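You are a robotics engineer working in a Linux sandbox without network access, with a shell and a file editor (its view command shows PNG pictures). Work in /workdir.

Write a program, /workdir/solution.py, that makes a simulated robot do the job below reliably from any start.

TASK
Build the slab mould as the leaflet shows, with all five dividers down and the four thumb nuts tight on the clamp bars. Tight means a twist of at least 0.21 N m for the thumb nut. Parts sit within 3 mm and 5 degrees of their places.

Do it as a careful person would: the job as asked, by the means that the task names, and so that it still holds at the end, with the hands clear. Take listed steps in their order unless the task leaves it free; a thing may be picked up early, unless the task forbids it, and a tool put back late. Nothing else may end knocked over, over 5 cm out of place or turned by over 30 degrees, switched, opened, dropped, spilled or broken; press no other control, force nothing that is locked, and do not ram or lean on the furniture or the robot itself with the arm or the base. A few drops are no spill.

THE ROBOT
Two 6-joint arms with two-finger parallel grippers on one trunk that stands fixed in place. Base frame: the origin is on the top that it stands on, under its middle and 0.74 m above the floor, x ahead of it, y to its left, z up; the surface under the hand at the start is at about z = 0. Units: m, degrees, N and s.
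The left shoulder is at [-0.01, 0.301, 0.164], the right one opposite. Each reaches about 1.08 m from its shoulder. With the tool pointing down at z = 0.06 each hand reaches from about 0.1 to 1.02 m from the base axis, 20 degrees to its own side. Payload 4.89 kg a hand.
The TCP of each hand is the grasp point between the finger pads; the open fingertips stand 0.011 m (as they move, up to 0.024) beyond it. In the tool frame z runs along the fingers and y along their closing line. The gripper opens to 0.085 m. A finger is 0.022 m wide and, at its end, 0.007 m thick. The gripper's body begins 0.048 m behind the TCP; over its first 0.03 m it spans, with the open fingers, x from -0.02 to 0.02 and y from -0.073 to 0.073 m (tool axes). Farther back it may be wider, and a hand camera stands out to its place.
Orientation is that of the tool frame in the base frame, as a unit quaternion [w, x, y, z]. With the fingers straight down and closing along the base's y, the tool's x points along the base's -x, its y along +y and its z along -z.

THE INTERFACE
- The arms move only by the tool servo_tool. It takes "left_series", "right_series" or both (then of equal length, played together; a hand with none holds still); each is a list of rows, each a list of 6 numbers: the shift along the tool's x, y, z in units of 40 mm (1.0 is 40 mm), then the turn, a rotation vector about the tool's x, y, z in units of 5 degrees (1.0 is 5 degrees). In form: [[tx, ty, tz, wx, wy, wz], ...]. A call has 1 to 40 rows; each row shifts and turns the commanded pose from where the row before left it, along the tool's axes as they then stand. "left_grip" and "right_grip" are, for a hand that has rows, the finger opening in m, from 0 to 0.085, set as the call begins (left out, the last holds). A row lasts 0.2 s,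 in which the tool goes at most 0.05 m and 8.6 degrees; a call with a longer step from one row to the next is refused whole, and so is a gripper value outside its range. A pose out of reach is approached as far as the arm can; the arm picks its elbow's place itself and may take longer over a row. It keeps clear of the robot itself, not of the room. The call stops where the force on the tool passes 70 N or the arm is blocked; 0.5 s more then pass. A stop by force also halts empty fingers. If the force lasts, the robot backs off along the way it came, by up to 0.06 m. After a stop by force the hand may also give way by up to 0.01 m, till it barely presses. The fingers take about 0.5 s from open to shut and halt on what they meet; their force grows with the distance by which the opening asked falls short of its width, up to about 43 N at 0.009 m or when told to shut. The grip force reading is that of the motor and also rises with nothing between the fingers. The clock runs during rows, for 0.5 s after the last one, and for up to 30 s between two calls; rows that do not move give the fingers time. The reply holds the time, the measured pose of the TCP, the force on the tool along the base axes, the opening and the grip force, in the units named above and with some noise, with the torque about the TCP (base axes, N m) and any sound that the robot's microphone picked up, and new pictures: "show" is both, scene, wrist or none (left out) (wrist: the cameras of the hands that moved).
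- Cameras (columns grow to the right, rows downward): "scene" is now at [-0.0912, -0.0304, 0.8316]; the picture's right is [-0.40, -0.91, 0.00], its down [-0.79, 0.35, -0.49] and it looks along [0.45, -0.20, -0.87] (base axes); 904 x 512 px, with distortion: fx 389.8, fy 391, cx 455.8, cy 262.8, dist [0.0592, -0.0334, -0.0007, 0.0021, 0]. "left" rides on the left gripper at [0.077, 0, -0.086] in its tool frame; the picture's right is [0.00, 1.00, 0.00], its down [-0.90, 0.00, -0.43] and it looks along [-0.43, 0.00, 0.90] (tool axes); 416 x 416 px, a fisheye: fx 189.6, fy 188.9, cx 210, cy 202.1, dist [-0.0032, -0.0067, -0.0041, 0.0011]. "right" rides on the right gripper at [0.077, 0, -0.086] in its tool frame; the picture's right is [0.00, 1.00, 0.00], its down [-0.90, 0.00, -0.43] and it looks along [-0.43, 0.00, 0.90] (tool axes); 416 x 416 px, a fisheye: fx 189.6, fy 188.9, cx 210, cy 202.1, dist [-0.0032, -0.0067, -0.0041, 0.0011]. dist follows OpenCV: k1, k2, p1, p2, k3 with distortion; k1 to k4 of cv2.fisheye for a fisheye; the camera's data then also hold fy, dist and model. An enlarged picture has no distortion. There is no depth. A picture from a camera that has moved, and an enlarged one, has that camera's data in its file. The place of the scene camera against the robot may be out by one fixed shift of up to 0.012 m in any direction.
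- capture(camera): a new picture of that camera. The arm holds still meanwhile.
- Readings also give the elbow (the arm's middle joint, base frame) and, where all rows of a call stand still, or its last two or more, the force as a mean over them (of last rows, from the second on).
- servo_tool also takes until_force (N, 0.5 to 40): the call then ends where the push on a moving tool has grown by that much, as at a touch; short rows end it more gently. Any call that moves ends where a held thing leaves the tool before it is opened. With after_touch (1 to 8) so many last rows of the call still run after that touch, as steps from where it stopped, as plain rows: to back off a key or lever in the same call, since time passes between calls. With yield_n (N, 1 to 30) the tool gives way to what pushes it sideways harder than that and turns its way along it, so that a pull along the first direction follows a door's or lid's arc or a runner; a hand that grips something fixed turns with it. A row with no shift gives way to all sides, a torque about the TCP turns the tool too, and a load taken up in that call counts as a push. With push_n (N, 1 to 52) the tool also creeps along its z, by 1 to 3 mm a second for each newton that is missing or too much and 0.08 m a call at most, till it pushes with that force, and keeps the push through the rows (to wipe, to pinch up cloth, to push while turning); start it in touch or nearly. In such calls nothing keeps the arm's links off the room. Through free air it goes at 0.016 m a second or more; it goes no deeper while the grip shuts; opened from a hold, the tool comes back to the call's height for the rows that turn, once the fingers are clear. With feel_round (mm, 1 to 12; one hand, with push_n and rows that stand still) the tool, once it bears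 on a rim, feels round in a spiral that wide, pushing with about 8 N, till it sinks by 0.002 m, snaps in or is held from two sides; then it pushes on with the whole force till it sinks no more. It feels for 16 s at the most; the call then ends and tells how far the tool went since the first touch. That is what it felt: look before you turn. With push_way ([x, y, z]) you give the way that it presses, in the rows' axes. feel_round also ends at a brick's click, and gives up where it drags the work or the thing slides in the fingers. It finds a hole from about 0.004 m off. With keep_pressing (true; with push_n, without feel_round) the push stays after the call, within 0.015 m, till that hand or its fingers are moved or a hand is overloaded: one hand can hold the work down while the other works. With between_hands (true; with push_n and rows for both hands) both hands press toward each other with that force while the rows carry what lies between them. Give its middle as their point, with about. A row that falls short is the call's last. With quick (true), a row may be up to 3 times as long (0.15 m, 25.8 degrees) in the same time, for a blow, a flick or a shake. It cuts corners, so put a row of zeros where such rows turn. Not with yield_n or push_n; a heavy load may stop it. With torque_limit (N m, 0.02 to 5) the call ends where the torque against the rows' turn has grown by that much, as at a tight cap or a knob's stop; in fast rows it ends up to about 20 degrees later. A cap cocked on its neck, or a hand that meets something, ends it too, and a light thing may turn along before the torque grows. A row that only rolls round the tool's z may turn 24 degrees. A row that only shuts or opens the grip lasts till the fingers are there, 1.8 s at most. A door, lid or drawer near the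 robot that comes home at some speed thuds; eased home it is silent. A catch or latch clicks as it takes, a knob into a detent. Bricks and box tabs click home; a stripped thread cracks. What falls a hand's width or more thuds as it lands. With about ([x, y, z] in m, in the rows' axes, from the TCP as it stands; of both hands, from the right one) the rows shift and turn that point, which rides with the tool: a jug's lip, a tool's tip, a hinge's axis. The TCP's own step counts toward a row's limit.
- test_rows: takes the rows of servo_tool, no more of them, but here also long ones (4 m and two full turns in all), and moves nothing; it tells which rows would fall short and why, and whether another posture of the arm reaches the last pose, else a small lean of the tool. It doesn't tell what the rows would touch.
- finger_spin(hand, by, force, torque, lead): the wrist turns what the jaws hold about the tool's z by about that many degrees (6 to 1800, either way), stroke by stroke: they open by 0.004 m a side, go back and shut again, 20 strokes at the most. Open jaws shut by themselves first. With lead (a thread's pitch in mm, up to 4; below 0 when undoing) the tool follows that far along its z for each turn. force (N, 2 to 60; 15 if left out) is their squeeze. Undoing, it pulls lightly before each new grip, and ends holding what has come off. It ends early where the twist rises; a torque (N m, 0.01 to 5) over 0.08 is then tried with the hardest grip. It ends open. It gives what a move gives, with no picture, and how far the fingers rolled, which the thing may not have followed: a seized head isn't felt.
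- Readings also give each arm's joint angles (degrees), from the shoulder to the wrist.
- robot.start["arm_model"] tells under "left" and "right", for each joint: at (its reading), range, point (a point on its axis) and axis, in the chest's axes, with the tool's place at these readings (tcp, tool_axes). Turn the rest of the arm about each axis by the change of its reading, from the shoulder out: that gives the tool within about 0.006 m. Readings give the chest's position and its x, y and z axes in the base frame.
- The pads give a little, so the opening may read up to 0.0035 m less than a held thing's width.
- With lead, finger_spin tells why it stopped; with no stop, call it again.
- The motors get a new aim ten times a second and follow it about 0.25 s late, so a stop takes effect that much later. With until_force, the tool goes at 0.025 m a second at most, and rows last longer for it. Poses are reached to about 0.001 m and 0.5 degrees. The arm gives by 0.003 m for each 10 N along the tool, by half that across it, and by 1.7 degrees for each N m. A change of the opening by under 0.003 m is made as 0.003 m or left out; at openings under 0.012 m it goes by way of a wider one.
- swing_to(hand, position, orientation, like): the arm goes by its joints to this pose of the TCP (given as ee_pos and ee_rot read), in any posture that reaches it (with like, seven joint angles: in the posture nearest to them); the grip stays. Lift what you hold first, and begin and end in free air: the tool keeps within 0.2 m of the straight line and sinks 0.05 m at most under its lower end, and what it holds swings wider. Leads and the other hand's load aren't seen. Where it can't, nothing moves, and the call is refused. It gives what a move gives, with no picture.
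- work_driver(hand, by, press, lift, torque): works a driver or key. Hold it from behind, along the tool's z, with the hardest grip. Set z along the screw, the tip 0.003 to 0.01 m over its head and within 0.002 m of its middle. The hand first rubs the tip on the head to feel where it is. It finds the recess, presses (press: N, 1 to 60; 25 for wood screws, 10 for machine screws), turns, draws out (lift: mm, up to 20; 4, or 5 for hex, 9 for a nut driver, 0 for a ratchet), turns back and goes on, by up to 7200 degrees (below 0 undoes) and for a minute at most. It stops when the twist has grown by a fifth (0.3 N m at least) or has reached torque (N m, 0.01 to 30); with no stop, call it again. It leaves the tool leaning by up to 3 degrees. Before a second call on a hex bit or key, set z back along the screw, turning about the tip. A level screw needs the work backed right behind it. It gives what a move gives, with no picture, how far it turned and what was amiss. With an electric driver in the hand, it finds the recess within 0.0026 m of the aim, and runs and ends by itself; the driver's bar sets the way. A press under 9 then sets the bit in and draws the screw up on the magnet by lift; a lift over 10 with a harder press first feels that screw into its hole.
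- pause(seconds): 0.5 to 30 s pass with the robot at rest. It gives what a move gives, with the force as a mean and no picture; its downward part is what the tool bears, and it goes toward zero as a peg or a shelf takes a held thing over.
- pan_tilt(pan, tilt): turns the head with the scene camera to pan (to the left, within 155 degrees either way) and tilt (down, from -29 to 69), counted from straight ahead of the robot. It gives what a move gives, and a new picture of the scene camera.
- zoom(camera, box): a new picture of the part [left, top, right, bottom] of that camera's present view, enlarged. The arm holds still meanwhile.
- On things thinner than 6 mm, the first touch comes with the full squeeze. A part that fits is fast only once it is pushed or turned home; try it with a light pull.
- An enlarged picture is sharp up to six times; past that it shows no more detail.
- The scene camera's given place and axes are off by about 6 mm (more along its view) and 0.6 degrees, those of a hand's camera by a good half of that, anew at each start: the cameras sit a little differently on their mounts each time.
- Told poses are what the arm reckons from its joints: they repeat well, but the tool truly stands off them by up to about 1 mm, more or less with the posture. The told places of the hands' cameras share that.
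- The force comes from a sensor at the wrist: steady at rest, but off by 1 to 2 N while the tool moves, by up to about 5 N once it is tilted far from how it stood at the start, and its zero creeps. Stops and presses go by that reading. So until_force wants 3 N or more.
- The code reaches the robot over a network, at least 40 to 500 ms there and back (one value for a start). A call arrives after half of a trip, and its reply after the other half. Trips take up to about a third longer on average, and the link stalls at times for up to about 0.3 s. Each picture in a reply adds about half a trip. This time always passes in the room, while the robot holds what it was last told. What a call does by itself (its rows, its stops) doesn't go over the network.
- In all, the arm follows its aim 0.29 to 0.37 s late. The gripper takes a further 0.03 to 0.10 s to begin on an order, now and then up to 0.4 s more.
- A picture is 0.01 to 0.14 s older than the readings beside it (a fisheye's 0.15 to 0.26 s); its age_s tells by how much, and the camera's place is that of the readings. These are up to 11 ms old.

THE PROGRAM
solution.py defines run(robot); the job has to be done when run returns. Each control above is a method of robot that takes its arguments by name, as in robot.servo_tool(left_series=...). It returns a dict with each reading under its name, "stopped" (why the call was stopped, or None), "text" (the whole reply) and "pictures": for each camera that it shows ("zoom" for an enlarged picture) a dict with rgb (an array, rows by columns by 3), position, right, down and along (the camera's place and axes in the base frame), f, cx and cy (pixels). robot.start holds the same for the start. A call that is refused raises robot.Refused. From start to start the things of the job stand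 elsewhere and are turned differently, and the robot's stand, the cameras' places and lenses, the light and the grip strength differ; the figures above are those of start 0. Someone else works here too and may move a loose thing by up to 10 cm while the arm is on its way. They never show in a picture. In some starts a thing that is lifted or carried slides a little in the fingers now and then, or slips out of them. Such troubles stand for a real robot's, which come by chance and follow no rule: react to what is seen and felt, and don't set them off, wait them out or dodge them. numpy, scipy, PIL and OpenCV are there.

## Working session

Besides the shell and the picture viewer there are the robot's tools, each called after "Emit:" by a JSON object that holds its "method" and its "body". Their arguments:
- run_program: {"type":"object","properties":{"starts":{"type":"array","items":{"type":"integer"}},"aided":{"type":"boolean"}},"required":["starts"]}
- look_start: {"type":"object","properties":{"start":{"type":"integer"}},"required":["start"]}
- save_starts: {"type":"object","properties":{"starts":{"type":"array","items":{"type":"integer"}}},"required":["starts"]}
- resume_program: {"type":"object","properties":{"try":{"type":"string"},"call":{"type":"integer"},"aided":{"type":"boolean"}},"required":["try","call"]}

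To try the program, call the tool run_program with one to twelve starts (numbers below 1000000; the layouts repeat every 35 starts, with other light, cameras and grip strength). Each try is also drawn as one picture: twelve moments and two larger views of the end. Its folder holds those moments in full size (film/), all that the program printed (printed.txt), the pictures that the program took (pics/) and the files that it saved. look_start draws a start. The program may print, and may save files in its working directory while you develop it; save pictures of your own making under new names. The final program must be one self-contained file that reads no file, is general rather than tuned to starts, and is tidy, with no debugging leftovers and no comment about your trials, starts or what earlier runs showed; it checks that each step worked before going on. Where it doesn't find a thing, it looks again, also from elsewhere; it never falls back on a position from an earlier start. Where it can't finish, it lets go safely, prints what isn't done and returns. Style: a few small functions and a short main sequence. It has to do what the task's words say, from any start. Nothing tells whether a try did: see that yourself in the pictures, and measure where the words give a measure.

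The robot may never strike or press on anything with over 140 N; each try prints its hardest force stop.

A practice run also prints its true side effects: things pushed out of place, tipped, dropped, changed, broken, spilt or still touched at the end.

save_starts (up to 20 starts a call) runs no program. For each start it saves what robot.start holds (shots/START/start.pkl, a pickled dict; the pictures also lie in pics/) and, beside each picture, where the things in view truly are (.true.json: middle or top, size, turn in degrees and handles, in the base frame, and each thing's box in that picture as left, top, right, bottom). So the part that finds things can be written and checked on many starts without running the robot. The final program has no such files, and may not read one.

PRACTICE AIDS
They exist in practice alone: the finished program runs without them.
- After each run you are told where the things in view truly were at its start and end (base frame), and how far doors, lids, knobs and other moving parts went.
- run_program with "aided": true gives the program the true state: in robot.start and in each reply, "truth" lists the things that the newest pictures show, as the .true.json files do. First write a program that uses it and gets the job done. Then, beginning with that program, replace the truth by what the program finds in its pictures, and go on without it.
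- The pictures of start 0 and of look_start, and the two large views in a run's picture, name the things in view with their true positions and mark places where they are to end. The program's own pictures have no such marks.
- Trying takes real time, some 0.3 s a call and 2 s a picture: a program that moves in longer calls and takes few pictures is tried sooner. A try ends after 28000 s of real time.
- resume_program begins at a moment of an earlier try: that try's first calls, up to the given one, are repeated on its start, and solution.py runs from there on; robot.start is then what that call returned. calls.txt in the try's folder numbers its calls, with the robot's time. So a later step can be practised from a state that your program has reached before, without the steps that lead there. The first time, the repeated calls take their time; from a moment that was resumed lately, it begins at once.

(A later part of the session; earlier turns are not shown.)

```bash
cd /workdir && cat src/25_find.py src/27_fallen.py
```

```text
# ---------------------------------------------------------------- finding things in a picture

CELL, CELLS = 2 * MM, 210


def slid(plan, x, y):
    """The plan's values at an offset (m) from each cell."""
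    return cv2.warpAffine(plan, np.float32([[1, 0, -x / CELL], [0, 1, -y / CELL]]), plan.shape[::-1])


def peaks(score, count, least, apart):
    score = score.copy()
    for _ in range(count):
        _, best, _, (column, row) = cv2.minMaxLoc(score)
        if best < least:
            return
        cv2.circle(score, (column, row), round(apart / CELL), 0, -1)
        yield best, pose((column - CELLS) * CELL, (row - CELLS) * CELL)


def match_outline(view, tint, centre, sides, yaws, least=.55):
    """Places (score, pose) near centre, best first, where a level outline has the tint inside and not outside. A side
    of the outline is (x, y, inward axis, inward sign, length, weight)."""
    plan, found = view.from_above(view.tints[tint], centre, CELL, CELLS), []
    for yaw in yaws:
        turned = cv2.warpAffine(plan, cv2.getRotationMatrix2D((CELLS, CELLS), float(yaw), 1), plan.shape,
                                borderValue=np.nan)
        steps = [np.clip(cv2.patchNaNs(np.roll(turned, -2, 1 - k) - np.roll(turned, 2, 1 - k), 0), -1, 1) for k in (0, 1)]
        lines = {(k, length): cv2.blur(steps[k], (1, round(length / CELL))[::1 - 2 * k])
                 for k, length in {(side[2], side[4]) for side in sides}}
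        score = sum(sign * weight * slid(lines[k, length], x, y) for x, y, k, sign, length, weight in sides)
        found += [(s, centre @ pose(yaw=yaw) @ T) for s, T in peaks(cv2.blur(score, (3, 3)), 4, least, .016)]
    kept = []
    for s, T in sorted(found, key=lambda f: -f[0]):
        if all((abs((inv(K) @ T)[:2, 3]) > [.06, .018]).any() for _, K in kept):
            kept.append((s, T))
    return kept


def match_discs(view, centre, count=8):
    """Places (score, pose) of dark discs as wide as a nut."""
    plan = view.from_above(view.tints["dark"], centre, CELL, CELLS)
    rim = [np.clip(np.nan_to_num(slid(plan, *way * .0095) - slid(plan, *way * .021)), -1, 1)
           for way in ring(0, 0, 0, 1000)[:, 2, :2]]
    score = np.sort(rim, 0)[:9].mean(0) * (plan > .8)
    return [(s, centre @ T) for s, T in peaks(cv2.blur(score, (3, 3)), count, .3, .025)]


def locate(view, kind, T, boxes=(), doubt=.008):
    """A standing part's pose near T, with its grooves on the side where they show, and how well it is borne out."""
    turn = 0 if kind is NUT else min(4., np.degrees(doubt / kind.length * 1.5))
    spread = dict(x=.01, y=.01, yaw=turn + .01)
    fits = [fit([view], kind.edges, T @ pose(yaw=flip), spread, boxes, dict(x=doubt * 1.3, y=doubt, yaw=turn))
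            for flip in ((0, 180) if kind in (SIDE, END) else (0,))]
    return max(fits, key=lambda f: f[1])


def spot(view, kind, boxes=(), foot=None):
    """Standing parts of a kind that the picture shows, as (trust, pose)."""
    foot, eye = kind.foot if foot is None else foot, view.told[:3, 3]
    if kind is NUT:
        matches = match_discs(view, pose(.38, eye[1], foot + .6 * kind.height))
    else:
        x, y = kind.length / 2, max(kind.width / 2, .004)
        sides = [side for s in (-1, 1) for side in ((0, -s * y, 1, s, kind.length, .35), (-s * x, 0, 0, s, kind.width, .15))]
        matches = match_outline(view, kind.tint, pose(.38, eye[1], foot + kind.height), sides, np.arange(-90, 90, 2.5))
    found = []
    for score, T in [m for m in matches if not hidden(eye, m[1][None, :3, 3], boxes)[0]][:6]:
        T, share = locate(view, kind, raised(T, foot - T[2, 3]), boxes, .002 if kind is NUT else .008)
        steepness = (eye[2] - foot) / norm(eye - T[:3, 3])
        found.append((score * share * steepness ** .5, T))
    return found


def sightings(views, kind, boxes=(), foot=None):
    """Poses at which the pictures show a part of the kind, the surest first. A second picture adds to the trust."""
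    groups = []
    for trust, T in sorted((found for view in views for found in spot(view, kind, boxes, foot)), key=lambda f: -f[0]):
        for first, trusts in groups:
            if gap(first, T)[0] < .015:
                trusts.append(trust)
                break
        else:
            groups.append((T, [trust]))
    return [T for T, trusts in sorted(groups, key=lambda g: -g[1][0] - .3 * sum(g[1][1:2])) if trusts[0] > .45]


def find_room(views, base):
    """Boxes for the leaflets that stand like tents at the back, the far wall with its window sill and the right wall."""
    def best(x, y, sides, yaws, *tests):
        found = [match for view in views for match in match_outline(view, "pale", pose(x, view.told[1, 3] + y), sides, yaws, .7)]
        for likely in tests:
            kept = [(score, T) for score, T in found if likely(T)]
            votes = [own + sum(score for score, S in kept if abs(S - T)[sides[0][2], 3] < .01) for own, T in kept]
            yield from [kept[np.argmax(votes)][1]] if kept else []

    front = [(0, 0, 0, 1, .42, .6), (.016, -.2125, 1, 1, .03, .2), (.016, .2125, 1, -1, .03, .2)]
    leaflets = [*best(.5, 0, front, np.arange(-12, 13), lambda T: .1 < (T - base)[0, 3] and gap(T, base)[0] < .36,
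                      lambda T: .1 < (T - base)[0, 3] < .33 and (T - base)[1, 3] > .8)]
    far = [*best(.6, 0, [(0, 0, 0, 1, .25, 1)], [0], lambda T: .62 < T[0, 3] < .9)] or [T @ pose(.21) for T in leaflets[:1]]
    right = best(.35, -.3, [(0, 0, 1, -1, .5, 1)], [0], lambda T: (T - base)[1, 3] < -.4)
    leaves = [(pose(.075, 0, .13, pitch=30), .15), (pose(.17, 0, .13, pitch=-8.7), .132)]
    return ([(T @ leaf, np.array([.004, .218, half])) for T in leaflets for leaf, half in leaves]
            + [(pose(T[0, 3] + .5), np.array([.53, 2, 2])) for T in far]
            + [(pose(T[0, 3], base[1, 3] + 1.2, .178), np.array([.055, 1, .025])) for T in far]
            + [(pose(0, T[1, 3] - .5), np.array([2, .495, 2])) for T in right])


# ---------------------------------------------------------------- finding a part that lies anyhow

ANY_WAY = dict(x=.004, y=.004, z=.004, yaw=3, pitch=3, roll=8)


class Sketch:
    """The straight edges in a picture, as a camera at its place that looks straight down would show them."""
    FOCAL, HALF, TURNS = 220, 340, 18

    def __init__(self, view, tint):
        self.eye = view.camera[:3, 3]
        plan, tinted = (view.from_above(image, pose(*self.eye[:2]), self.eye[2] / self.FOCAL, self.HALF)
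                        for image in (view.image, view.tints[tint]))
        unseen, tinted = (cv2.dilate(np.uint8(mask), np.ones((7, 7))) > 0 for mask in (np.isnan(tinted), tinted > .6))
        detector = cv2.createLineSegmentDetector(quant=1.)
        found = [detector.detect(np.uint8(np.nan_to_num(plan[..., k]).clip(0, 255)))[0] for k in (0, 2)]
        blank, self.lines = np.ones((self.TURNS, *unseen.shape), np.uint8), []
        for a, b in (line.reshape(2, 2) for lines in found if lines is not None for line in lines):
            u, v = np.linspace(a, b, 9).astype(int).clip(0, 2 * self.HALF).T
            for k in (-1, 0, 1):
                cv2.line(blank[(self.turn(b - a) + k) % self.TURNS], np.int32(a * 8), np.int32(b * 8), 0, shift=3)
            if norm(b - a) > 25 and (tinted & ~unseen)[v, u].mean() > .6:
                self.lines.append(np.c_[(np.array([a, b]) - self.HALF) / self.FOCAL, [-1, -1]])
        self.nearness = np.array([np.exp(-(cv2.distanceTransform(b, cv2.DIST_L2, 3).clip(0, 9) / 1.8) ** 2) for b in blank])
        self.nearness[:, np.pad(unseen[1:-1, 1:-1], 1, constant_values=True)] = .4

    def turn(self, way):
        return np.round(np.arctan2(way[..., 1], way[..., 0]) / np.pi * self.TURNS).astype(int) % self.TURNS

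    def support(self, starts, ends, count=8):
        """How well lines in space lie on edges of the picture."""
        a, b = ((p - self.eye)[..., :2] / (self.eye - p)[..., 2:] * self.FOCAL + self.HALF + .5 for p in (starts, ends))
        turn = self.turn(b - a)
        points = ((a + (b - a) * (i + .5) / count).astype(int).clip(0, 2 * self.HALF) for i in range(count))
        return sum(self.nearness[turn, p[..., 1], p[..., 0]] for p in points) / count


def rods(sketches):
    """Straight edges in space that all pictures bear out, as (start, end), the best first."""
    found = []
    for sketch in sketches:
        for rays in sketch.lines:
            heights = np.mgrid[0:.11:.003, 0:.11:.003].reshape(2, -1)
            a, b = sketch.eye + rays[:, None] * (sketch.eye[2] - heights)[..., None]
            length = norm(b - a, axis=1)
            score = np.mean([other.support(a, b) for other in sketches], 0) - .4 * abs(b - a)[:, 2] / length
            for _ in range(2):
                i = score.argmax()
                found.append((score[i] + length[i], a[i], b[i]))
                score[abs((a + b)[:, 2] - (a + b)[i, 2]) < .024] = 0
    return [rod for _, *rod in sorted(found, key=lambda f: -f[0])]


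def box_edges(kind):
    """The twelve edges of a part's box: their ends, and the outward normals of the two faces that meet there."""
    axes = [np.roll(np.eye(3), -k, 0) * [[1], [a], [b]] for k in range(3) for a in (-1, 1) for b in (-1, 1)]
    along, one, other = np.swapaxes(axes, 0, 1)
    return np.stack([(one + other + s * along + [0, 0, 1]) * kind.size / 2 for s in (-1, 1)], 1), np.stack([one, other], 1)


def outline_support(sketches, kind, poses):
    """For each pose, how well the edges of the part's box that face the cameras lie on edges of the pictures."""
    ends, normals = box_edges(kind)
    a, b = (ends[:, k] @ np.swapaxes(poses[:, :3, :3], 1, 2) + poses[:, None, :3, 3] for k in (0, 1))
    total = weights = 0
    for sketch in sketches:
        eye = (sketch.eye - poses[:, None, :3, 3]) @ poses[:, :3, :3] - ends[:, 0]
        weight = ((eye[:, :, None] * normals).sum(-1).max(-1) > 0) * np.minimum(np.repeat(kind.size, 4), .05)
        total, weights = total + (weight * sketch.support(a, b)).sum(1), weights + weight.sum(1)
    return total / weights


def along_rod(sketches, kind, a, b):
    """The best pose of a part that has one of its long edges on a rod."""
    (x, y, z), spare = b - a, max(kind.length - norm(b - a), 0) / 2 + .006
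    rod = pose(*(a + b) / 2, np.degrees(np.arctan2(y, x)), -np.degrees(np.arctan2(z, np.hypot(x, y))))
    rolls = np.array([rod @ pose(roll=roll) @ pose(y=s * kind.width / 2) for roll in range(0, 360, 9) for s in (-1, 1)])
    rolls = rolls[[apply(T, box_edges(kind)[0][:4].mean(1))[:, 2].min() > -.008 for T in rolls]]
    poses = (rolls[:, None] @ np.array([pose(x) for x in np.arange(-spare, spare, .004)])).reshape(-1, 4, 4)
    score = outline_support(sketches, kind, poses)
    return score.max(), poses[score.argmax()]


def right_way_up(views, kind, T):
    """Of a box's two poses, the one with a divider's slots where the pictures show them, else with its top up."""
    def merit(S):
        slots = apply(S, np.reshape(SLOTS.get(kind, ()), (-1, 1, 3)) + np.outer([-1, 0, 1], [.006, 0, 0]))
        marks = [norm(np.diff(cv2.remap(view.image, np.float32([view.project(slot)]), None, cv2.INTER_LINEAR)[0], axis=0), axis=1).min()
                 for view in views for slot in slots if view.sees(slot).all()]
        return np.minimum(marks, 40).sum() / (len(marks) + 1) + 3 * S[2, 2]
    return max(T, T @ pose(z=kind.height, pitch=180), key=merit)


def sunk(points, boxes):
    """The share of the points that lie well inside the boxes or under the table."""
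    cores = [(T, np.maximum(half - .004, .004)) for T, half in boxes]
    return np.mean((box_overlap(np.c_[points, np.zeros(len(points))][:, None], cores) > 0) | (points[:, 2] < -.004))


def distinct(items, points, apart, count):
    """The first few items whose points do not all lie near those of an earlier one."""
    kept = []
    for item in items:
        own = points(item)
        if len(kept) < count and all(norm(own[:, None] - other, axis=2).min(1).max() > apart for other in kept):
            kept.append(own)
            yield item


def find_lying(views, kind, boxes):
    """Poses, as (trust, pose), of a board, bar or divider that may lie in any way and is none of the boxes."""
    name, ends, inside = "white" if kind is LONG else kind.tint, box_edges(kind)[0], part_balls(kind)[:, :3]
    sketches = [Sketch(view, name) for view in views]
    known = [(T, half + .002) for T, half in boxes if half[1] < .1]
    new = [rod for rod in distinct(rods(sketches), np.array, .006, 300)
           if box_overlap(np.c_[rod, [0, 0]][:, None], known).min() < 0]
    guesses = sorted((along_rod(sketches, kind, *rod) for rod in new[:90]), key=lambda guess: -guess[0])
    guesses = [T for _, T in guesses if sunk(apply(T, inside), boxes) < .2]
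    edges = np.concatenate([strokes(pair / MM, closed=False) for pair in ends])
    for T in distinct(guesses, lambda T: apply(T, ends[:4].reshape(-1, 3)), .004, 24):
        for reaches in ((5, 3, 2), (3, 2, 2)):
            T, share = fit(views, edges, T, ANY_WAY, boxes + [kind.box(T)], reaches=reaches)
        tint = np.concatenate([view.sample(view.tints[name], apply(T, inside)) for view in views])
        if sunk(apply(T, inside), boxes) < .1:
            tinted = sum(tint > .4) / (sum(np.isfinite(tint)) + 1)
            yield share * (outline_support(sketches, kind, T[None])[0] * tinted) ** .5, right_way_up(views, kind, T)


def roundness(view, points):
    """How clearly the picture shows, at each point, a dark lump of a nut's size with a sharp rim."""
    samples = points[:, None, None] + np.arange(.007, .02, .003)[:, None, None] * ring(0, 0, 0, 1000, 24)[:, 2]
    dark = view.sample(view.tints["dark"], samples.reshape(-1, 3)).reshape(samples.shape[:3])
    outward, sideways = dark[:, :-2] - dark[:, 2:], abs(np.roll(dark, 1, 2) - np.roll(dark, -1, 2))[:, 1:-1]
    steps = np.nan_to_num(np.clip((outward - sideways) / (abs(outward) + .15), 0, 1) * (dark[:, :-2] > .8)).max(1)
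    return np.sort(steps)[:, :18].mean(1)


def dark_lumps(views, boxes):
    """Places in space, as (trust, pose), at which all pictures show something like a nut."""
    for first in views:
        eye = first.camera[:3, 3]
        for _, T in match_discs(first, pose(*eye[:2], .02), 20):
            near = T[:3, 3] + np.array(list(itertools.product((0, -.003, .003), (0, -.003, .003), (0,))))
            points = (eye + np.multiply.outer(eye[2] - np.arange(.009, .105, .004), near - eye) / (eye[2] - .02)).reshape(-1, 3)
            seen = [np.repeat(view.sees(points[::9], boxes), 9) for view in views]
            trust = sum(shown * roundness(view, points) for view, shown in zip(views, seen)) / (sum(seen) + 1)
            yield trust.max(), pose(*points[trust.argmax()])


def nut_poses(views, zooms, point, boxes):
    """Poses, as (trust, pose), of a nut near a point that may lie in any way."""
    edges = np.concatenate([ring(0, 0, z, r, round(2 * r)) for z, r in ((16.8, 14.5), (5.2, 14.6), (0, 7.7), (0, 4.5), (17, 4.5))])

    def solid(T):
        return [(T @ pose(z=z, yaw=yaw), np.array([r, .27 * r, half]))
                for yaw in range(0, 180, 30) for z, r, half in ((KNOB, .014, .006), (.003, .0076, .003))]
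    for yaw, pitch in [(0, 0), (0, 180)] + [(yaw, 90) for yaw in range(0, 360, 30)]:
        T = pose(*point, yaw, pitch) @ pose(z=-.01)
        turns = dict(pitch=1, roll=10 if pitch == 90 else 1)
        for pictures, reaches in ((views, (5, 3, 2)), (zooms, (10, 6, 4)), (zooms, (4, 3, 3))):
            T, share = fit(pictures, edges, T, dict(x=.004, y=.004, z=.004, **turns), boxes + solid(T), reaches=reaches)
        yield share * (1.1 if pitch == 180 else 1), T    # a nut on its head also shows the edges of an upright one


def resting(kind, T):
    """The kind and the pose by which a part that lies anyhow is best described."""
    if kind is NUT:
        yaw, tilt = np.degrees(np.arctan2(T[1, 2], T[0, 2])), tilt_of(T)
        T = pose(*T[:3, 3], yaw, tilt)
        for fallen in [NUT_ON_SIDE, NUT_ON_HEAD][:round(tilt / 90)]:
            kind, T = fallen, T @ inv(fallen.step)
    elif T[2, 2] < abs(T[2, 1]):
        kind, T = LYING[kind], T @ pose(yaw=180 * (T[2, 1] > 0)) @ inv(LYING[kind].step)
    return kind, T
```

```bash
cd /workdir && cat src/30_arm.py src/35_bench.py
```

```text
# ---------------------------------------------------------------- driving an arm

TOOL = np.diag([-1., 1., -1., 1.])


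class Trouble(Exception):
    """A step did not go as it should."""


class NoWay(Trouble):
    """An arm cannot get where it is needed."""


def between(A, B, step=.048, turn=8.3):
    """Poses along the straight way from A to B, B included."""
    spin = Rotation.from_matrix(A[:3, :3].T @ B[:3, :3]).as_rotvec()
    count = int(max(1, np.ceil(gap(A, B)[0] / step), np.ceil(np.degrees(norm(spin)) / turn)))
    return [frame(A[:3, :3] @ Rotation.from_rotvec(spin * s).as_matrix(), A[:3, 3] + (B - A)[:3, 3] * s)
            for s in np.arange(1, count + 1) / count]


class Arm:
    """One arm with its gripper and camera. aim is the commanded pose of the hand, pose the measured one."""

    def __init__(self, robot, side, readings):
        self.robot, self.side, self.readings, self.other = robot, side, readings, None
        self.linkage = Linkage(np.add(readings["arm_model"][side]["point"][0], readings["chest position"]))
        self.aim = self.pose
        self.bracket = inv(self.pose) @ camera_pose(readings["pictures"][side])
        self.mount = np.eye(4)    # where the camera truly is, from where it is told to be
        self.held, self.hold = None, None    # the part in the fingers and its pose in the hand's frame
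        self.errand = None    # what is to be done with that part

    def reading(self, name):
        return np.array(self.readings[f"{self.side}_{name}"], float)

    @property
    def pose(self):
        w, x, y, z = self.reading("ee_rot")
        return frame(Rotation.from_quat([x, y, z, w]).as_matrix(), self.reading("ee_pos")) @ TOOL

    @property
    def opening(self):
        return float(np.clip(self.reading("gripper_width"), 0, .085))

    @property
    def load(self):
        return carried(self.hold, part_balls(self.held.kind, .003)) if self.held else NO_LOAD

    def feels(self, kind):
        """Whether the fingers stand as far apart as such a part is wide."""
        return max(kind.width - .004, .0012) < self.opening < kind.width + .004

    def body(self):
        return np.r_[self.linkage.balls([self.pose], self.opening)[0][0], self.linkage.column]

    def rows(self, poses):
        steps = [TOOL @ inv(A) @ B @ TOOL for A, B in zip([self.aim, *poses], poses)]
        return [[*map(float, S[:3, 3] / .04), *map(float, Rotation.from_matrix(S[:3, :3]).as_rotvec(degrees=True) / 5)]
                for S in steps]

    def follow(self, poses, grip=None, **options):
        """Send the hand through the poses. Returns why it stopped early, or None."""
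        if grip is not None:
            options[f"{self.side}_grip"] = float(min(grip, .085))
        for i in range(0, len(poses), 40):
            start, end = self.aim, poses[i:i + 40][-1]
            reply = self.robot.servo_tool(**{f"{self.side}_series": self.rows(poses[i:i + 40])}, **options)
            self.readings.update(reply)
            stop = reply["stopped"] or ("out of reach" if "out of reach" in reply["text"] else None)
            if stop and "row's line" in stop:
                way = (end - start)[:3, 3]
                self.aim = pose(*way * (way @ (self.pose - end)[:3, 3]) / (way @ way + 1e-12)) @ end
            else:
                self.aim = self.pose if stop or "push_n" in options else end
            if stop:
                return stop
        return None

    def move(self, *goals, rest=0, **options):
        poses = [T for A, B in zip([self.aim, *goals], goals) for T in between(A, B)]
        return self.follow(poses + poses[-1:] * rest, **options)

    def grip(self, opening):
        self.follow([self.aim], grip=opening)

    def look(self):
        """A picture taken with the hand at rest."""
        self.follow([self.aim], show="wrist")
        view = View(self.readings["pictures"][self.side], self)
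        shift, turn = gap(view.hand, self.aim)
        if shift > 1.5 * MM or turn > .6:
            self.aim = view.hand
        return view

    def zoom(self, view, point, half=35):
        u, v = np.clip(view.project(point), half, np.array(view.rgb.shape[1::-1]) - half).astype(int).tolist()
        reply = self.robot.zoom(camera=self.side, box=[u - half, v - half, u + half, v + half])
        return View(reply["pictures"]["zoom"], self)


# ---------------------------------------------------------------- what is known of the table

VOXEL, GRID_CORNER, GRID_SHAPE = .01, np.array([-.1, -1.1, .005]), (90, 200, 30)


def clutter_distance(views, boxes):
    """For each voxel over the table, how far it is from coloured things other than the boxes."""
    index = np.indices(GRID_SHAPE[:2] + (14,)).reshape(3, -1).T
    for view in views:
        index = index[view.sample(view.tints["coloured"], GRID_CORNER + index * VOXEL) != 0]
    points, votes = GRID_CORNER + index * VOXEL, 0
    for view in views:
        eye = view.camera[:3, 3]
        known = hidden(eye, 2 * points - eye, [(T, half + .012) for T, half in boxes])
        votes = votes + (view.sample(view.tints["coloured"], points) == 1) * ~known
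    free = np.ones(GRID_SHAPE, bool)
    free[tuple(index[votes >= 3].T)] = free[-1, -1, 0] = False
    return distance_transform_edt(free) * VOXEL


class Bench:
    """The arms, the base, the parts, the walls and whatever else is in the way."""

    def __init__(self, robot):
        self.readings = dict(robot.start)
        left, right = self.arms = [Arm(robot, side, self.readings) for side in ("left", "right")]
        left.other, right.other = right, left
        self.base, self.parts, self.room, self.clutter = None, [], [], np.ones(GRID_SHAPE)
        self.lost = []       # parts that have fallen, at their last known poses
        self.found = None    # the one of them that has just been seen, while room is made round it
        self.rack = {}       # for each divider, the piece of the rack that it stood in
        self.bumps = []      # boxes for unseen things that a hand has met
        self.mistakes = []   # places where a closer look showed no part
        self.setbacks = 0    # how many steps in a row have gone wrong
        self.rounds, self.ready = itertools.count(), False

    def loose(self, kind=None):
        return [part for part in self.parts if part.seat is None and kind in (None, part.kind)]

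    def built(self, kind=None):
        return [part for part in self.parts if part.seat is not None and kind in (None, part.kind)]

    def open_slots(self, kind):
        return [slot for slot in range(kind.count) if slot not in [part.slot for part in self.built(kind)]]

    def move_base(self, T):
        self.base.pose = T
        for part in self.built():
            part.pose = T @ part.seat

    def put(self, part, T):
        part.pose = T
        if part.kind.foot and T[2, 3] > .003:
            self.rack[part] = T @ pose(z=.012 - part.kind.foot), np.array([.05, .0165, .012])

    def lose(self, part):
        """Note that it is no longer known how a part lies."""
        part.slot = part.seat = None
        if part in self.parts:
            self.parts.remove(part)
            self.lost.append(part)

    def surroundings(self, *but):
        """Boxes of everything but the mould, held parts and the parts named."""
        but = [*but, *(arm.held for arm in self.arms)]
        return [part.box for part in self.loose() + [self.found] if part and part not in but] + self.room + [*self.rack.values()]

    def boxes(self, *but):
        if not self.base:
            return []
        studs = [(self.base.pose @ pose(x, y, STUD_TOP / 2), np.array([.004, .004, STUD_TOP / 2])) for x, y, _ in STUDS]
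        return self.surroundings(*but) + studs + [part.box for part in [self.base] + self.built() if part not in but]

    def from_clutter(self, points):
        index = np.clip(np.round((points - GRID_CORNER) / VOXEL).astype(int), 0, np.array(GRID_SHAPE) - 1)
        return self.clutter[tuple(np.moveaxis(index, -1, 0))]

    def overlap(self, balls, boxes):
        """How deep balls cut into the boxes or into the clutter, for each pose."""
        clutter = balls[..., 3] + VOXEL - self.from_clutter(balls[..., :3])
        return np.maximum(box_overlap(balls, boxes + self.bumps) + MM, clutter.max(-1))

    def vacant(self, kind, T, *but):
        """Whether a part could stand there, with all else where it is."""
        return box_overlap(carried([T], part_balls(kind) * [1, 1, 1, 0]), [
            (S, half + .004) for S, half in self.room + [p.box for p in [self.base] + self.parts if p not in but]])[0] < 0

    def take_stock(self, views):
        """Find all loose parts anew."""
        self.parts = self.built() + [arm.held for arm in self.arms if arm.held]
        self.bumps, self.rack = [], {part: box for part, box in self.rack.items() if part in self.parts}
        for kind in (SIDE, LONG, CROSS, BAR, END, NUT):
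            found = [(sum(gap(T, wrong)[0] < .02 for wrong in self.mistakes), T)
                     for T in sightings(views, kind, self.boxes() if kind is NUT else self.room)]
            for mistakes, T in sorted(found, key=lambda f: f[0]):
                if mistakes < 2 and sum(part.kind is kind for part in self.parts) < kind.count and self.vacant(kind, T):
                    self.parts.append(Part(kind, T))
                    self.put(self.parts[-1], T)
        clutter = clutter_distance(views, self.boxes())
        self.clutter = np.maximum(clutter, self.clutter) if self.ready else clutter    # what has fallen since is no clutter

    def confirm(self, view, part, doubt=.006, least=.8):
        """Measure a loose part where it is thought to be. Returns whether it is there."""
        T, share = locate(view, part.kind, part.pose, self.boxes(part), doubt)
        if share > .8:
            self.put(part, T)
        return share > least

    def track(self, view, part):
        """Find a loose part that may have been moved. Returns whether it was found."""
        found = [T for trust, T in spot(view, part.kind, self.room, part.pose[2, 3])
                 if trust > .6 and gap(T, part.pose)[0] < .16
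                 and all(gap(T, other.pose)[0] > .012 for other in self.parts if other is not part)
                 and self.vacant(part.kind, T, *self.loose())]
        if found:
            T = min(found, key=lambda T: gap(T, part.pose)[0])
            turned = part.kind not in (SIDE, END) and gap(T, part.pose)[1] > 90
            self.put(part, T @ pose(yaw=180 * turned))
        return bool(found) and self.confirm(view, part, .002)

    def review(self, view, but=None):
        """Bring the loose parts that a close picture shows well up to date."""
        for part in self.loose():
            points = apply(part.pose, part.kind.edges[:, 2])
            if part is not but and norm((part.pose - view.told)[:2, 3]) < .18 and view.sees(points, self.boxes(part)).mean() > .7:
                self.confirm(view, part) or self.track(view, part)

    def refresh(self, view, target):
        """Bring a part and its neighbours up to date. Returns whether the part is there."""
        self.review(view, target)
        return self.track(view, target) or target.kind is NUT and self.confirm(view, target)

    def measure_mould(self, view, boxes=(), doubt=0.):
        """Measure where the mould stands, then each board on it. Returns the share of its edges that is borne out."""
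        edges = np.concatenate([BASE.edges] + [apply(part.seat, part.kind.edges) for part in self.built()])
        T, share = fit([view], edges, self.base.pose, dict(x=.005, y=.005, z=.0005, yaw=2), self.boxes() + list(boxes),
                       dict(x=doubt, y=doubt, yaw=300 * doubt) if doubt else None)
        if share > .7:
            self.move_base(T)
            for part in self.built(SIDE) + self.built(END) + self.built(LONG):
                S, good = fit([view], part.kind.edges, part.pose, dict(x=.0005, y=.0005, yaw=.25),
                              self.boxes(part) + list(boxes), reaches=(2, 2))
                if good > .7:
                    part.seat = inv(T) @ S
            self.move_base(raised(T, -T[2, 3]))
        return share

    def track_mould(self, view, boxes=()):
        """Find the mould, which may have been moved. Returns whether it was found."""
        before = self.base.pose
        if self.measure_mould(view, boxes) > .8 or self.measure_mould(view, boxes, .012) > .75:
            return True
        guesses = [T for _, T in spot(view, BASE)] + [
            T @ inv(part.seat) for part in self.built(SIDE) for _, T in spot(view, SIDE, foot=BASE.height)]
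        for T in guesses:
            self.move_base(T @ pose(yaw=180 * (gap(T, before)[1] > 90)))
            if gap(T, before)[0] < .2 and self.measure_mould(view, boxes, .004) > .8:
                return True
        self.move_base(before)
        return False
```

```bash
cd /workdir && cat src/40_plan.py src/45_look.py
```

```text
# ---------------------------------------------------------------- ways through the air

TOO_RISKY = 3.    # a cost of 1 stands for touching, and each further 1 for a millimetre of overlap
CRUISE = .125     # the height at which a hand or its load passes over the things on the table
HIGH = .38        # the height of a hand that looks over the table or waits


def price(depth, margin):
    return np.clip(1 + depth / margin, 0, 1) + np.maximum(depth, 0) / MM


def risk(bench, arm, hands, opening, load=NO_LOAD, part=None, margin=.005, others=None):
    """The cost of each pose of a hand. With a part named, that part and the load may touch things."""
    balls, own = arm.linkage.balls(hands, opening, load)
    others = arm.other.linkage.column if others is None else others
    things = bench.overlap(balls[:, len(load) if part else 0:], bench.boxes(part))
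    return np.maximum(price(things, margin), price(3 * np.maximum(own, ball_overlap(balls, others) + .008), .075))


def around(arm, radius, bearing, z, yaw, pitch=0., roll=0.):
    """A hand's pose, given from the arm's column."""
    x, y, _ = arm.linkage.shoulder
    return pose(x + radius * np.cos(np.radians(bearing)), y + radius * np.sin(np.radians(bearing)), z, yaw, pitch, roll)


def polar(arm, T):
    """The arguments of around for a pose, with the yaw unwound as the wrist has it."""
    x, y, _ = T[:3, 3] - arm.linkage.shoulder
    _, pitch, roll = Rotation.from_matrix(T[:3, :3]).as_euler("ZYX", degrees=True)
    yaw = arm.linkage.heading(T) + arm.linkage.twist(T)
    return np.array([np.hypot(x, y), np.degrees(np.arctan2(y, x)), T[2, 3], yaw, pitch, roll])


def ways(arm, start, goal, height):
    """Ways from start to goal, the plainest first: up, round the arm's column, down."""
    a, b = polar(arm, start), polar(arm, goal)
    for extra, radius, early in itertools.product((0, .08, .2, .35), (None, .36, .43, .5, .28), (None, 1, 0)):
        stops = np.array([a, a, a, a, b, b, b, b])
        stops[1:7, 2] = np.maximum(stops[1:7, 2], height + extra)
        if radius:
            stops[2:6, 0] = radius
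        if early is not None:
            stops[3:5, 3:] = (b if early else a)[3:]
        way = []
        for p, q in zip(stops, stops[1:]):
            out, turn, up = (q - p)[:3]
            count = int(np.ceil(max(norm([out, np.radians(turn) * max(p[0], q[0]), up]) / .047, norm((q - p)[3:]) / 8)))
            way += [around(arm, *p + (q - p) * (i + 1) / count) for i in range(count)]
        yield way or [goal]


def route(bench, arm, start, goal, opening, load=NO_LOAD, others=None):
    """The safest way from start to goal, as (cost, poses)."""
    hang = max([TIP] + [T[2, 3] - z + r - .005 for T in (start, goal) for *_, z, r in carried(T, load)])
    first, last = risk(bench, arm, [start, goal], opening, load, margin=.025, others=others)
    best = np.inf, np.inf, None
    for way in ways(arm, start, goal, CRUISE + hang):
        dense = [T for A, B in zip([start, *way], way) for T in between(A, B, .025, 9)]
        costs = risk(bench, arm, dense, opening, load, margin=.025, others=others)
        score = costs.max() + .3 * costs.mean() + .004 * len(way)
        if score < best[0]:
            best = score, costs.max(), way
        if costs.max() < max(first, last, .2) + .1:
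            break
    return max(last, best[1] - max(0, first - 1)), best[2]


def stand_aside(bench, arm, swept):
    """Move the idle arm out of the space (balls) that the other one needs."""
    swept = swept[np.unique(np.round(swept / .02), axis=0, return_index=True)[1]]
    spots = np.array([arm.aim] + [around(arm, radius, bearing, z, bearing - 20 * arm.linkage.sign)
                                  for radius in (.3, .42) for bearing in range(-100, 101, 10) for z in (HIGH, .62)])
    crowding = price(ball_overlap(arm.linkage.balls(spots, arm.opening, arm.load)[0], swept) + .008, .04)
    costs = crowding + risk(bench, arm, spots, arm.opening, arm.load, margin=.03) + norm(
        spots[:, :3, 3] - arm.aim[:3, 3], axis=1) / 2
    if crowding[0] < .2:
        return
    for i in np.argsort(costs)[:30]:
        if i == 0:
            break
        cost, way = route(bench, arm, arm.aim, spots[i], arm.opening, arm.load, arm.other.body())
        if cost < TOO_RISKY:
            travel(arm, way)
            break


def travel(arm, way, **options):
    stop = arm.move(*way, **options)
    if stop:
        raise Trouble(f"the {arm.side} arm was stopped on its way ({stop})")


def go(bench, arm, goal, then=(), grip=None, alone=True):
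    """Take a hand to a pose in free air; if alone, with the other arm clear of that and of the poses that follow."""
    opening, limit = max(arm.opening, grip or 0), TOO_RISKY + max(0, bench.setbacks - 2)
    cost, way = route(bench, arm, arm.aim, goal, opening, arm.load)
    if cost < limit:
        if alone:
            stand_aside(bench, arm.other, arm.linkage.balls([*way, *then], opening, arm.load)[0].reshape(-1, 4))
        cost, way = route(bench, arm, arm.aim, goal, opening, arm.load, arm.other.body())
    if cost >= limit:
        raise NoWay(f"the {arm.side} arm has no free way")
    stop = arm.move(*way, grip=grip)
    if stop and "left the tool" not in stop:
        bench.bumps.append((arm.pose @ pose(z=.12), np.array([.01, .01, .12])))
    if stop:
        raise Trouble(f"the {arm.side} arm was stopped on its way ({stop})")


# ---------------------------------------------------------------- choosing grips

LOOK, LOOK_OPENING = .085, .06    # how far back from its grip a hand looks at a part, and how wide open
THIN = .005    # parts lower than this are gripped with the fingertips resting on what they lie on
TIPPING = {NUT_ON_SIDE: (45, 0, .006), NUT_ON_HEAD: (36, .0045, .003)}    # the hand's lean; the knob's place on the pads
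Grip = namedtuple("Grip", "cost arm part hand opening hold")    # hand: its pose in the part's frame; hold: the reverse
Plan = namedtuple("Plan", "cost grip slot turn opening")


def holds(kind, leaning=False, makeshift=False):
    """Ways to hold a part, as (cost, pose of the hand in the part's frame). Makeshift ones serve only to take it
    out of a tight spot."""
    if kind in TIPPING:
        full, aside, depth = TIPPING[kind]
        return [(2.5 * (lean < full), pose(z=kind.step[2, 3], pitch=lean) @ pose(-aside * np.sign(lean), 0, TIP - depth, flip))
                for lean in (full, 0, 18, -18, -36) for flip in (0, 180)]
    offsets = [x for x in (0, .029, -.029, .056, -.056, .075, -.075) if abs(x) < (.3 + .05 * leaning) * kind.length]
    pitches = (0, 12, -12, 24, -24, 36, -36) if makeshift or leaning and kind is not NUT else (0,)
    rolls = (0, 6, -6, 12, -12) if makeshift and kind in (BAR, NUT) else (0,)
    flips, z = ((0,), .012) if kind is NUT else ((0, 180), max(kind.height - .014, .0105))
    if kind in LYING.values():
        z, pitches = (z - .004, pitches) if kind.height > THIN else (.0065, (0,))
    found = []
    for x, flip, pitch, roll in itertools.product(offsets, flips, pitches, rolls):
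        hand = pose(x, 0, z + (.15 * abs(pitch) + .25 * abs(roll)) * MM, flip, pitch, roll) @ pose(z=TIP - .008)
        end = apply(inv(hand), (kind.length / 2 * (1 if flip else -1), 0, kind.height)) - EYE
        blind = kind.foot > 0 and end[0] < .6 * end[2]    # the divider's end would be out of the camera's sight
        found.append((abs(x) / .05 + abs(pitch - 3) / 25 + abs(roll) / 8 + 1.5 * blind, hand))
    return found


def site_costs(bench, arm, part, hands):
    """Cost and finger opening for each pose of a hand that takes or leaves a part."""
    hands, width = np.array(hands), part.kind.width
    openings = width + np.array([.014, .007] if width > .01 else [.014])
    low = np.array([risk(bench, arm, hands, opening, part=part) + .4 * i for i, opening in enumerate(openings)])
    back = [risk(bench, arm, hands @ pose(z=z), opening, part=part)
            for z, opening in ((.025, openings[-1]), (LOOK, LOOK_OPENING))]
    return np.max([low.min(0), *back], 0) + abs(arm.linkage.twist(hands)) / 400, openings[low.argmin(0)]


def grips(bench, arm, part, options):
    """The best grip on a part for each way to hold it."""
    spins = [pose(yaw=yaw) for yaw in (range(0, 360, 15) if part.kind in (NUT, NUT_ON_HEAD) else (0,))]
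    hands = np.array([[spin @ G for spin in spins] for _, G in options])
    costs, openings = [a.reshape(hands.shape[:2]) for a in site_costs(bench, arm, part, part.pose @ hands.reshape(-1, 4, 4))]
    return [Grip(cost + costs[i, j], arm, part, hands[i, j], openings[i, j], inv(G))
            for i, (j, (cost, G)) in enumerate(zip(costs.argmin(1), options))]


def easy_grips(bench, part, arms):
    """The grips by which a part can be got hold of at all, the best first."""
    found = [grip for arm in arms for grip in grips(bench, arm, part, holds(part.kind, True, True))]
    return sorted((grip for grip in found if grip.cost < 2 * TOO_RISKY), key=lambda grip: grip.cost)


def plans(bench, arm, parts, slots, leaning):
    """For each part and slot, the ways in which an arm can take the one to the other."""
    kind = parts[0].kind
    options = holds(kind, leaning)
    turns = {SIDE: (0,), END: (0,), NUT: range(0, 360, 20)}.get(kind, (0, 180))
    takes = {part: grips(bench, arm, part, options) for part in parts}
    for slot in slots:
        ends = [(i, turn) for i in range(len(options)) for turn in turns]
        seat = bench.base.pose @ SEATS[kind][slot]
        costs, openings = site_costs(bench, arm, Part(kind, seat), [seat @ pose(yaw=turn) @ options[i][1] for i, turn in ends])
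        if kind is NUT:    # the hand needs room to turn on clockwise
            costs += np.mean([np.minimum(np.roll(costs, step), 3) for step in range(1, 9)], 0)
        for part, ((i, turn), cost, opening) in itertools.product(parts, zip(ends, costs, openings)):
            distance = gap(arm.aim, part.pose)[0] + gap(part.pose, seat)[0]
            yield Plan(takes[part][i].cost + cost + distance / 3, takes[part][i], slot, turn, opening)


def over(T):
    return raised(T, CRUISE - T[2, 3])


def carrying_cost(bench, grip, T):
    """What it costs, beyond the grips, to carry a part to a pose."""
    arm, part = grip.arm, grip.part
    load = carried(grip.hold, part_balls(part.kind))
    start, goal = part.pose @ grip.hand @ pose(z=LOOK), over(T) @ inv(grip.hold)
    ends = risk(bench, arm, [start, goal, T @ inv(grip.hold)], part.kind.width, load, part).max()
    return max(0, (ends if ends > TOO_RISKY else max(ends, route(bench, arm, start, goal, part.kind.width, load)[0])) - .8)


def best_plan(bench, parts, slots, arms, upright=False):
    """The next part to build in, chosen so that the other parts of its kind can follow."""
    best = {}
    for leaning in (False, True):
        found = sorted((plan for arm in arms for plan in plans(bench, arm, parts, slots, leaning)), key=lambda p: p.cost)
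        for pair in itertools.product(parts, slots):
            for plan in [plan for plan in found if (plan.grip.part, plan.slot) == pair][:12]:
                if pair in best and plan.cost > best[pair].cost - .2:
                    break
                if plan.cost < 2 * TOO_RISKY:
                    seat = bench.base.pose @ SEATS[parts[0].kind][plan.slot] @ pose(yaw=plan.turn)
                    plan = plan._replace(cost=plan.cost + carrying_cost(bench, plan.grip, seat))
                best[pair] = min(best.get(pair, plan), plan, key=lambda p: p.cost)
        table = [[min(best[part, slot].cost, 8 + best[part, slot].cost / 1e3) for slot in slots] for part in parts]
        chosen = [best[parts[i], slots[j]] for i, j in zip(*linear_sum_assignment(table))]
        if max(plan.cost for plan in chosen) < 2 or upright or parts[0].kind is NUT:
            break
    return min(chosen, key=lambda plan: plan.cost)


# ---------------------------------------------------------------- looking round

def peek(bench, arm, goals):
    """A picture from the first of the poses that the hand can get to, as a list of one or none."""
    for goal in goals:
        try:
            go(bench, arm, goal, grip=None if arm.held else .085)
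            return [arm.look()]
        except NoWay:
            continue
    return []


def look_about(bench, T, height, count, radius=.075):
    """Pictures from all round a place, taken as they are asked for."""
    arms = sorted(bench.arms, key=lambda arm: abs(polar(arm, T)[0] - .42))
    for turn in (np.arange(count) / count + .38 * next(bench.rounds)) * 2 * np.pi:
        x, y = T[:2, 3] + radius * np.array([np.cos(turn), np.sin(turn)])
        for arm in arms:
            yaw = polar(arm, T)[1] - 20 * arm.linkage.sign
            views = peek(bench, arm, [pose(x, y, height + more, yaw + twist) @ pose(.06)
                                      for more in (0, .06, .14) for twist in (0, 60, -60, 120, -120)])
            if views:
                yield views[0]
                break


def find_base_and_room(bench, views):
    if not bench.base:
        bench.base = next((Part(BASE, T) for T in sightings(views, BASE)), None)
    if bench.base and len(bench.room) < 4:
        bench.room = find_room(views, bench.base.pose)


def look_round(bench):
    """Pictures from high over the whole table, each round from slightly different places."""
    left, right = bench.arms
    shift, views = .15 * (next(bench.rounds) * .38 % 1), []
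    for arm in bench.arms:
        views += peek(bench, arm, [pose(*arm.aim[:2, 3], HIGH)])
    for x, y in ((.32, 0), (.46, .15), (.32, .28), (.44, .42)):
        views += peek(bench, left, [pose(x + more, y - shift / 2, HIGH) for more in (0, .08)])
    find_base_and_room(bench, views)
    for x, y in ((.34, -.12), (.46, -.27), (.36, -.42), (.46, -.57), (.36, -.72), (.46, -.82)):
        if y + shift > (bench.base.pose[1, 3] if bench.base else 0) - .42:
            views += peek(bench, right, [pose(x + more, y + shift, HIGH) for more in (0, .08, -.08)])
            find_base_and_room(bench, views)
    if not bench.base:
        raise Trouble("the base is not to be seen")
    return views


def calibrate(bench, arm):
    """Find how a hand's camera sits on its mount, from pictures of the base taken with the hand turned."""
    radius, bearing, *_ = polar(arm, bench.base.pose)
    views = []
    for twist, z, aside in ((-80, .2, .04), (0, .16, -.04), (80, .22, .02)):
        yaw = bearing + twist - 10 * arm.linkage.sign
        views += peek(bench, arm, [around(arm, np.clip(radius, .32 + more, .8 - more), bearing + swing, z + more, yaw)
                                   @ pose(.04, aside) for swing in (0, 20, -20) for more in (0, .06, .12)])
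    if len(views) < 2 or not bench.track_mould(views[-1]):
        raise Trouble("the base is not where it was")
    mount, base = arm.mount, bench.base.pose
    looks = [(view, lambda x, camera=view.camera, edges=BASE.edges[view.sees(apply(base, BASE.edges[:, 2]), bench.boxes())]:
              apply(inv(camera @ pose(*x[:6])) @ base @ pose(x[6], x[7], 0, x[8]), edges)) for view in views]
    x, good = refine(looks, [.004] * 3 + [.4] * 3 + [.005, .005, 2], (12, 8, 5, 3, 2, 2))
    if good.mean() < .85:
        raise Trouble("the pictures of the base do not agree")
    arm.mount = mount @ pose(*x[:6])
    bench.move_base(base @ pose(x[6], x[7], 0, x[8]))


def survey(bench, kind):
    """Measure the built boards of a kind in enlarged pictures; they have play in their seats."""
    for view in look_about(bench, bench.base.pose, .21, 2, .02):
        if bench.track_mould(view):
            for part in bench.built(kind):
                T, share = fit([view.arm.zoom(view, apply(part.pose, (0, 0, kind.height)), 80)], kind.edges, part.pose,
                               dict(x=.002, y=.002, yaw=.5), bench.boxes(part), dict(x=.003, y=.002))
                if share > .7:
                    part.seat, part.pose = inv(bench.base.pose) @ T, T
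```

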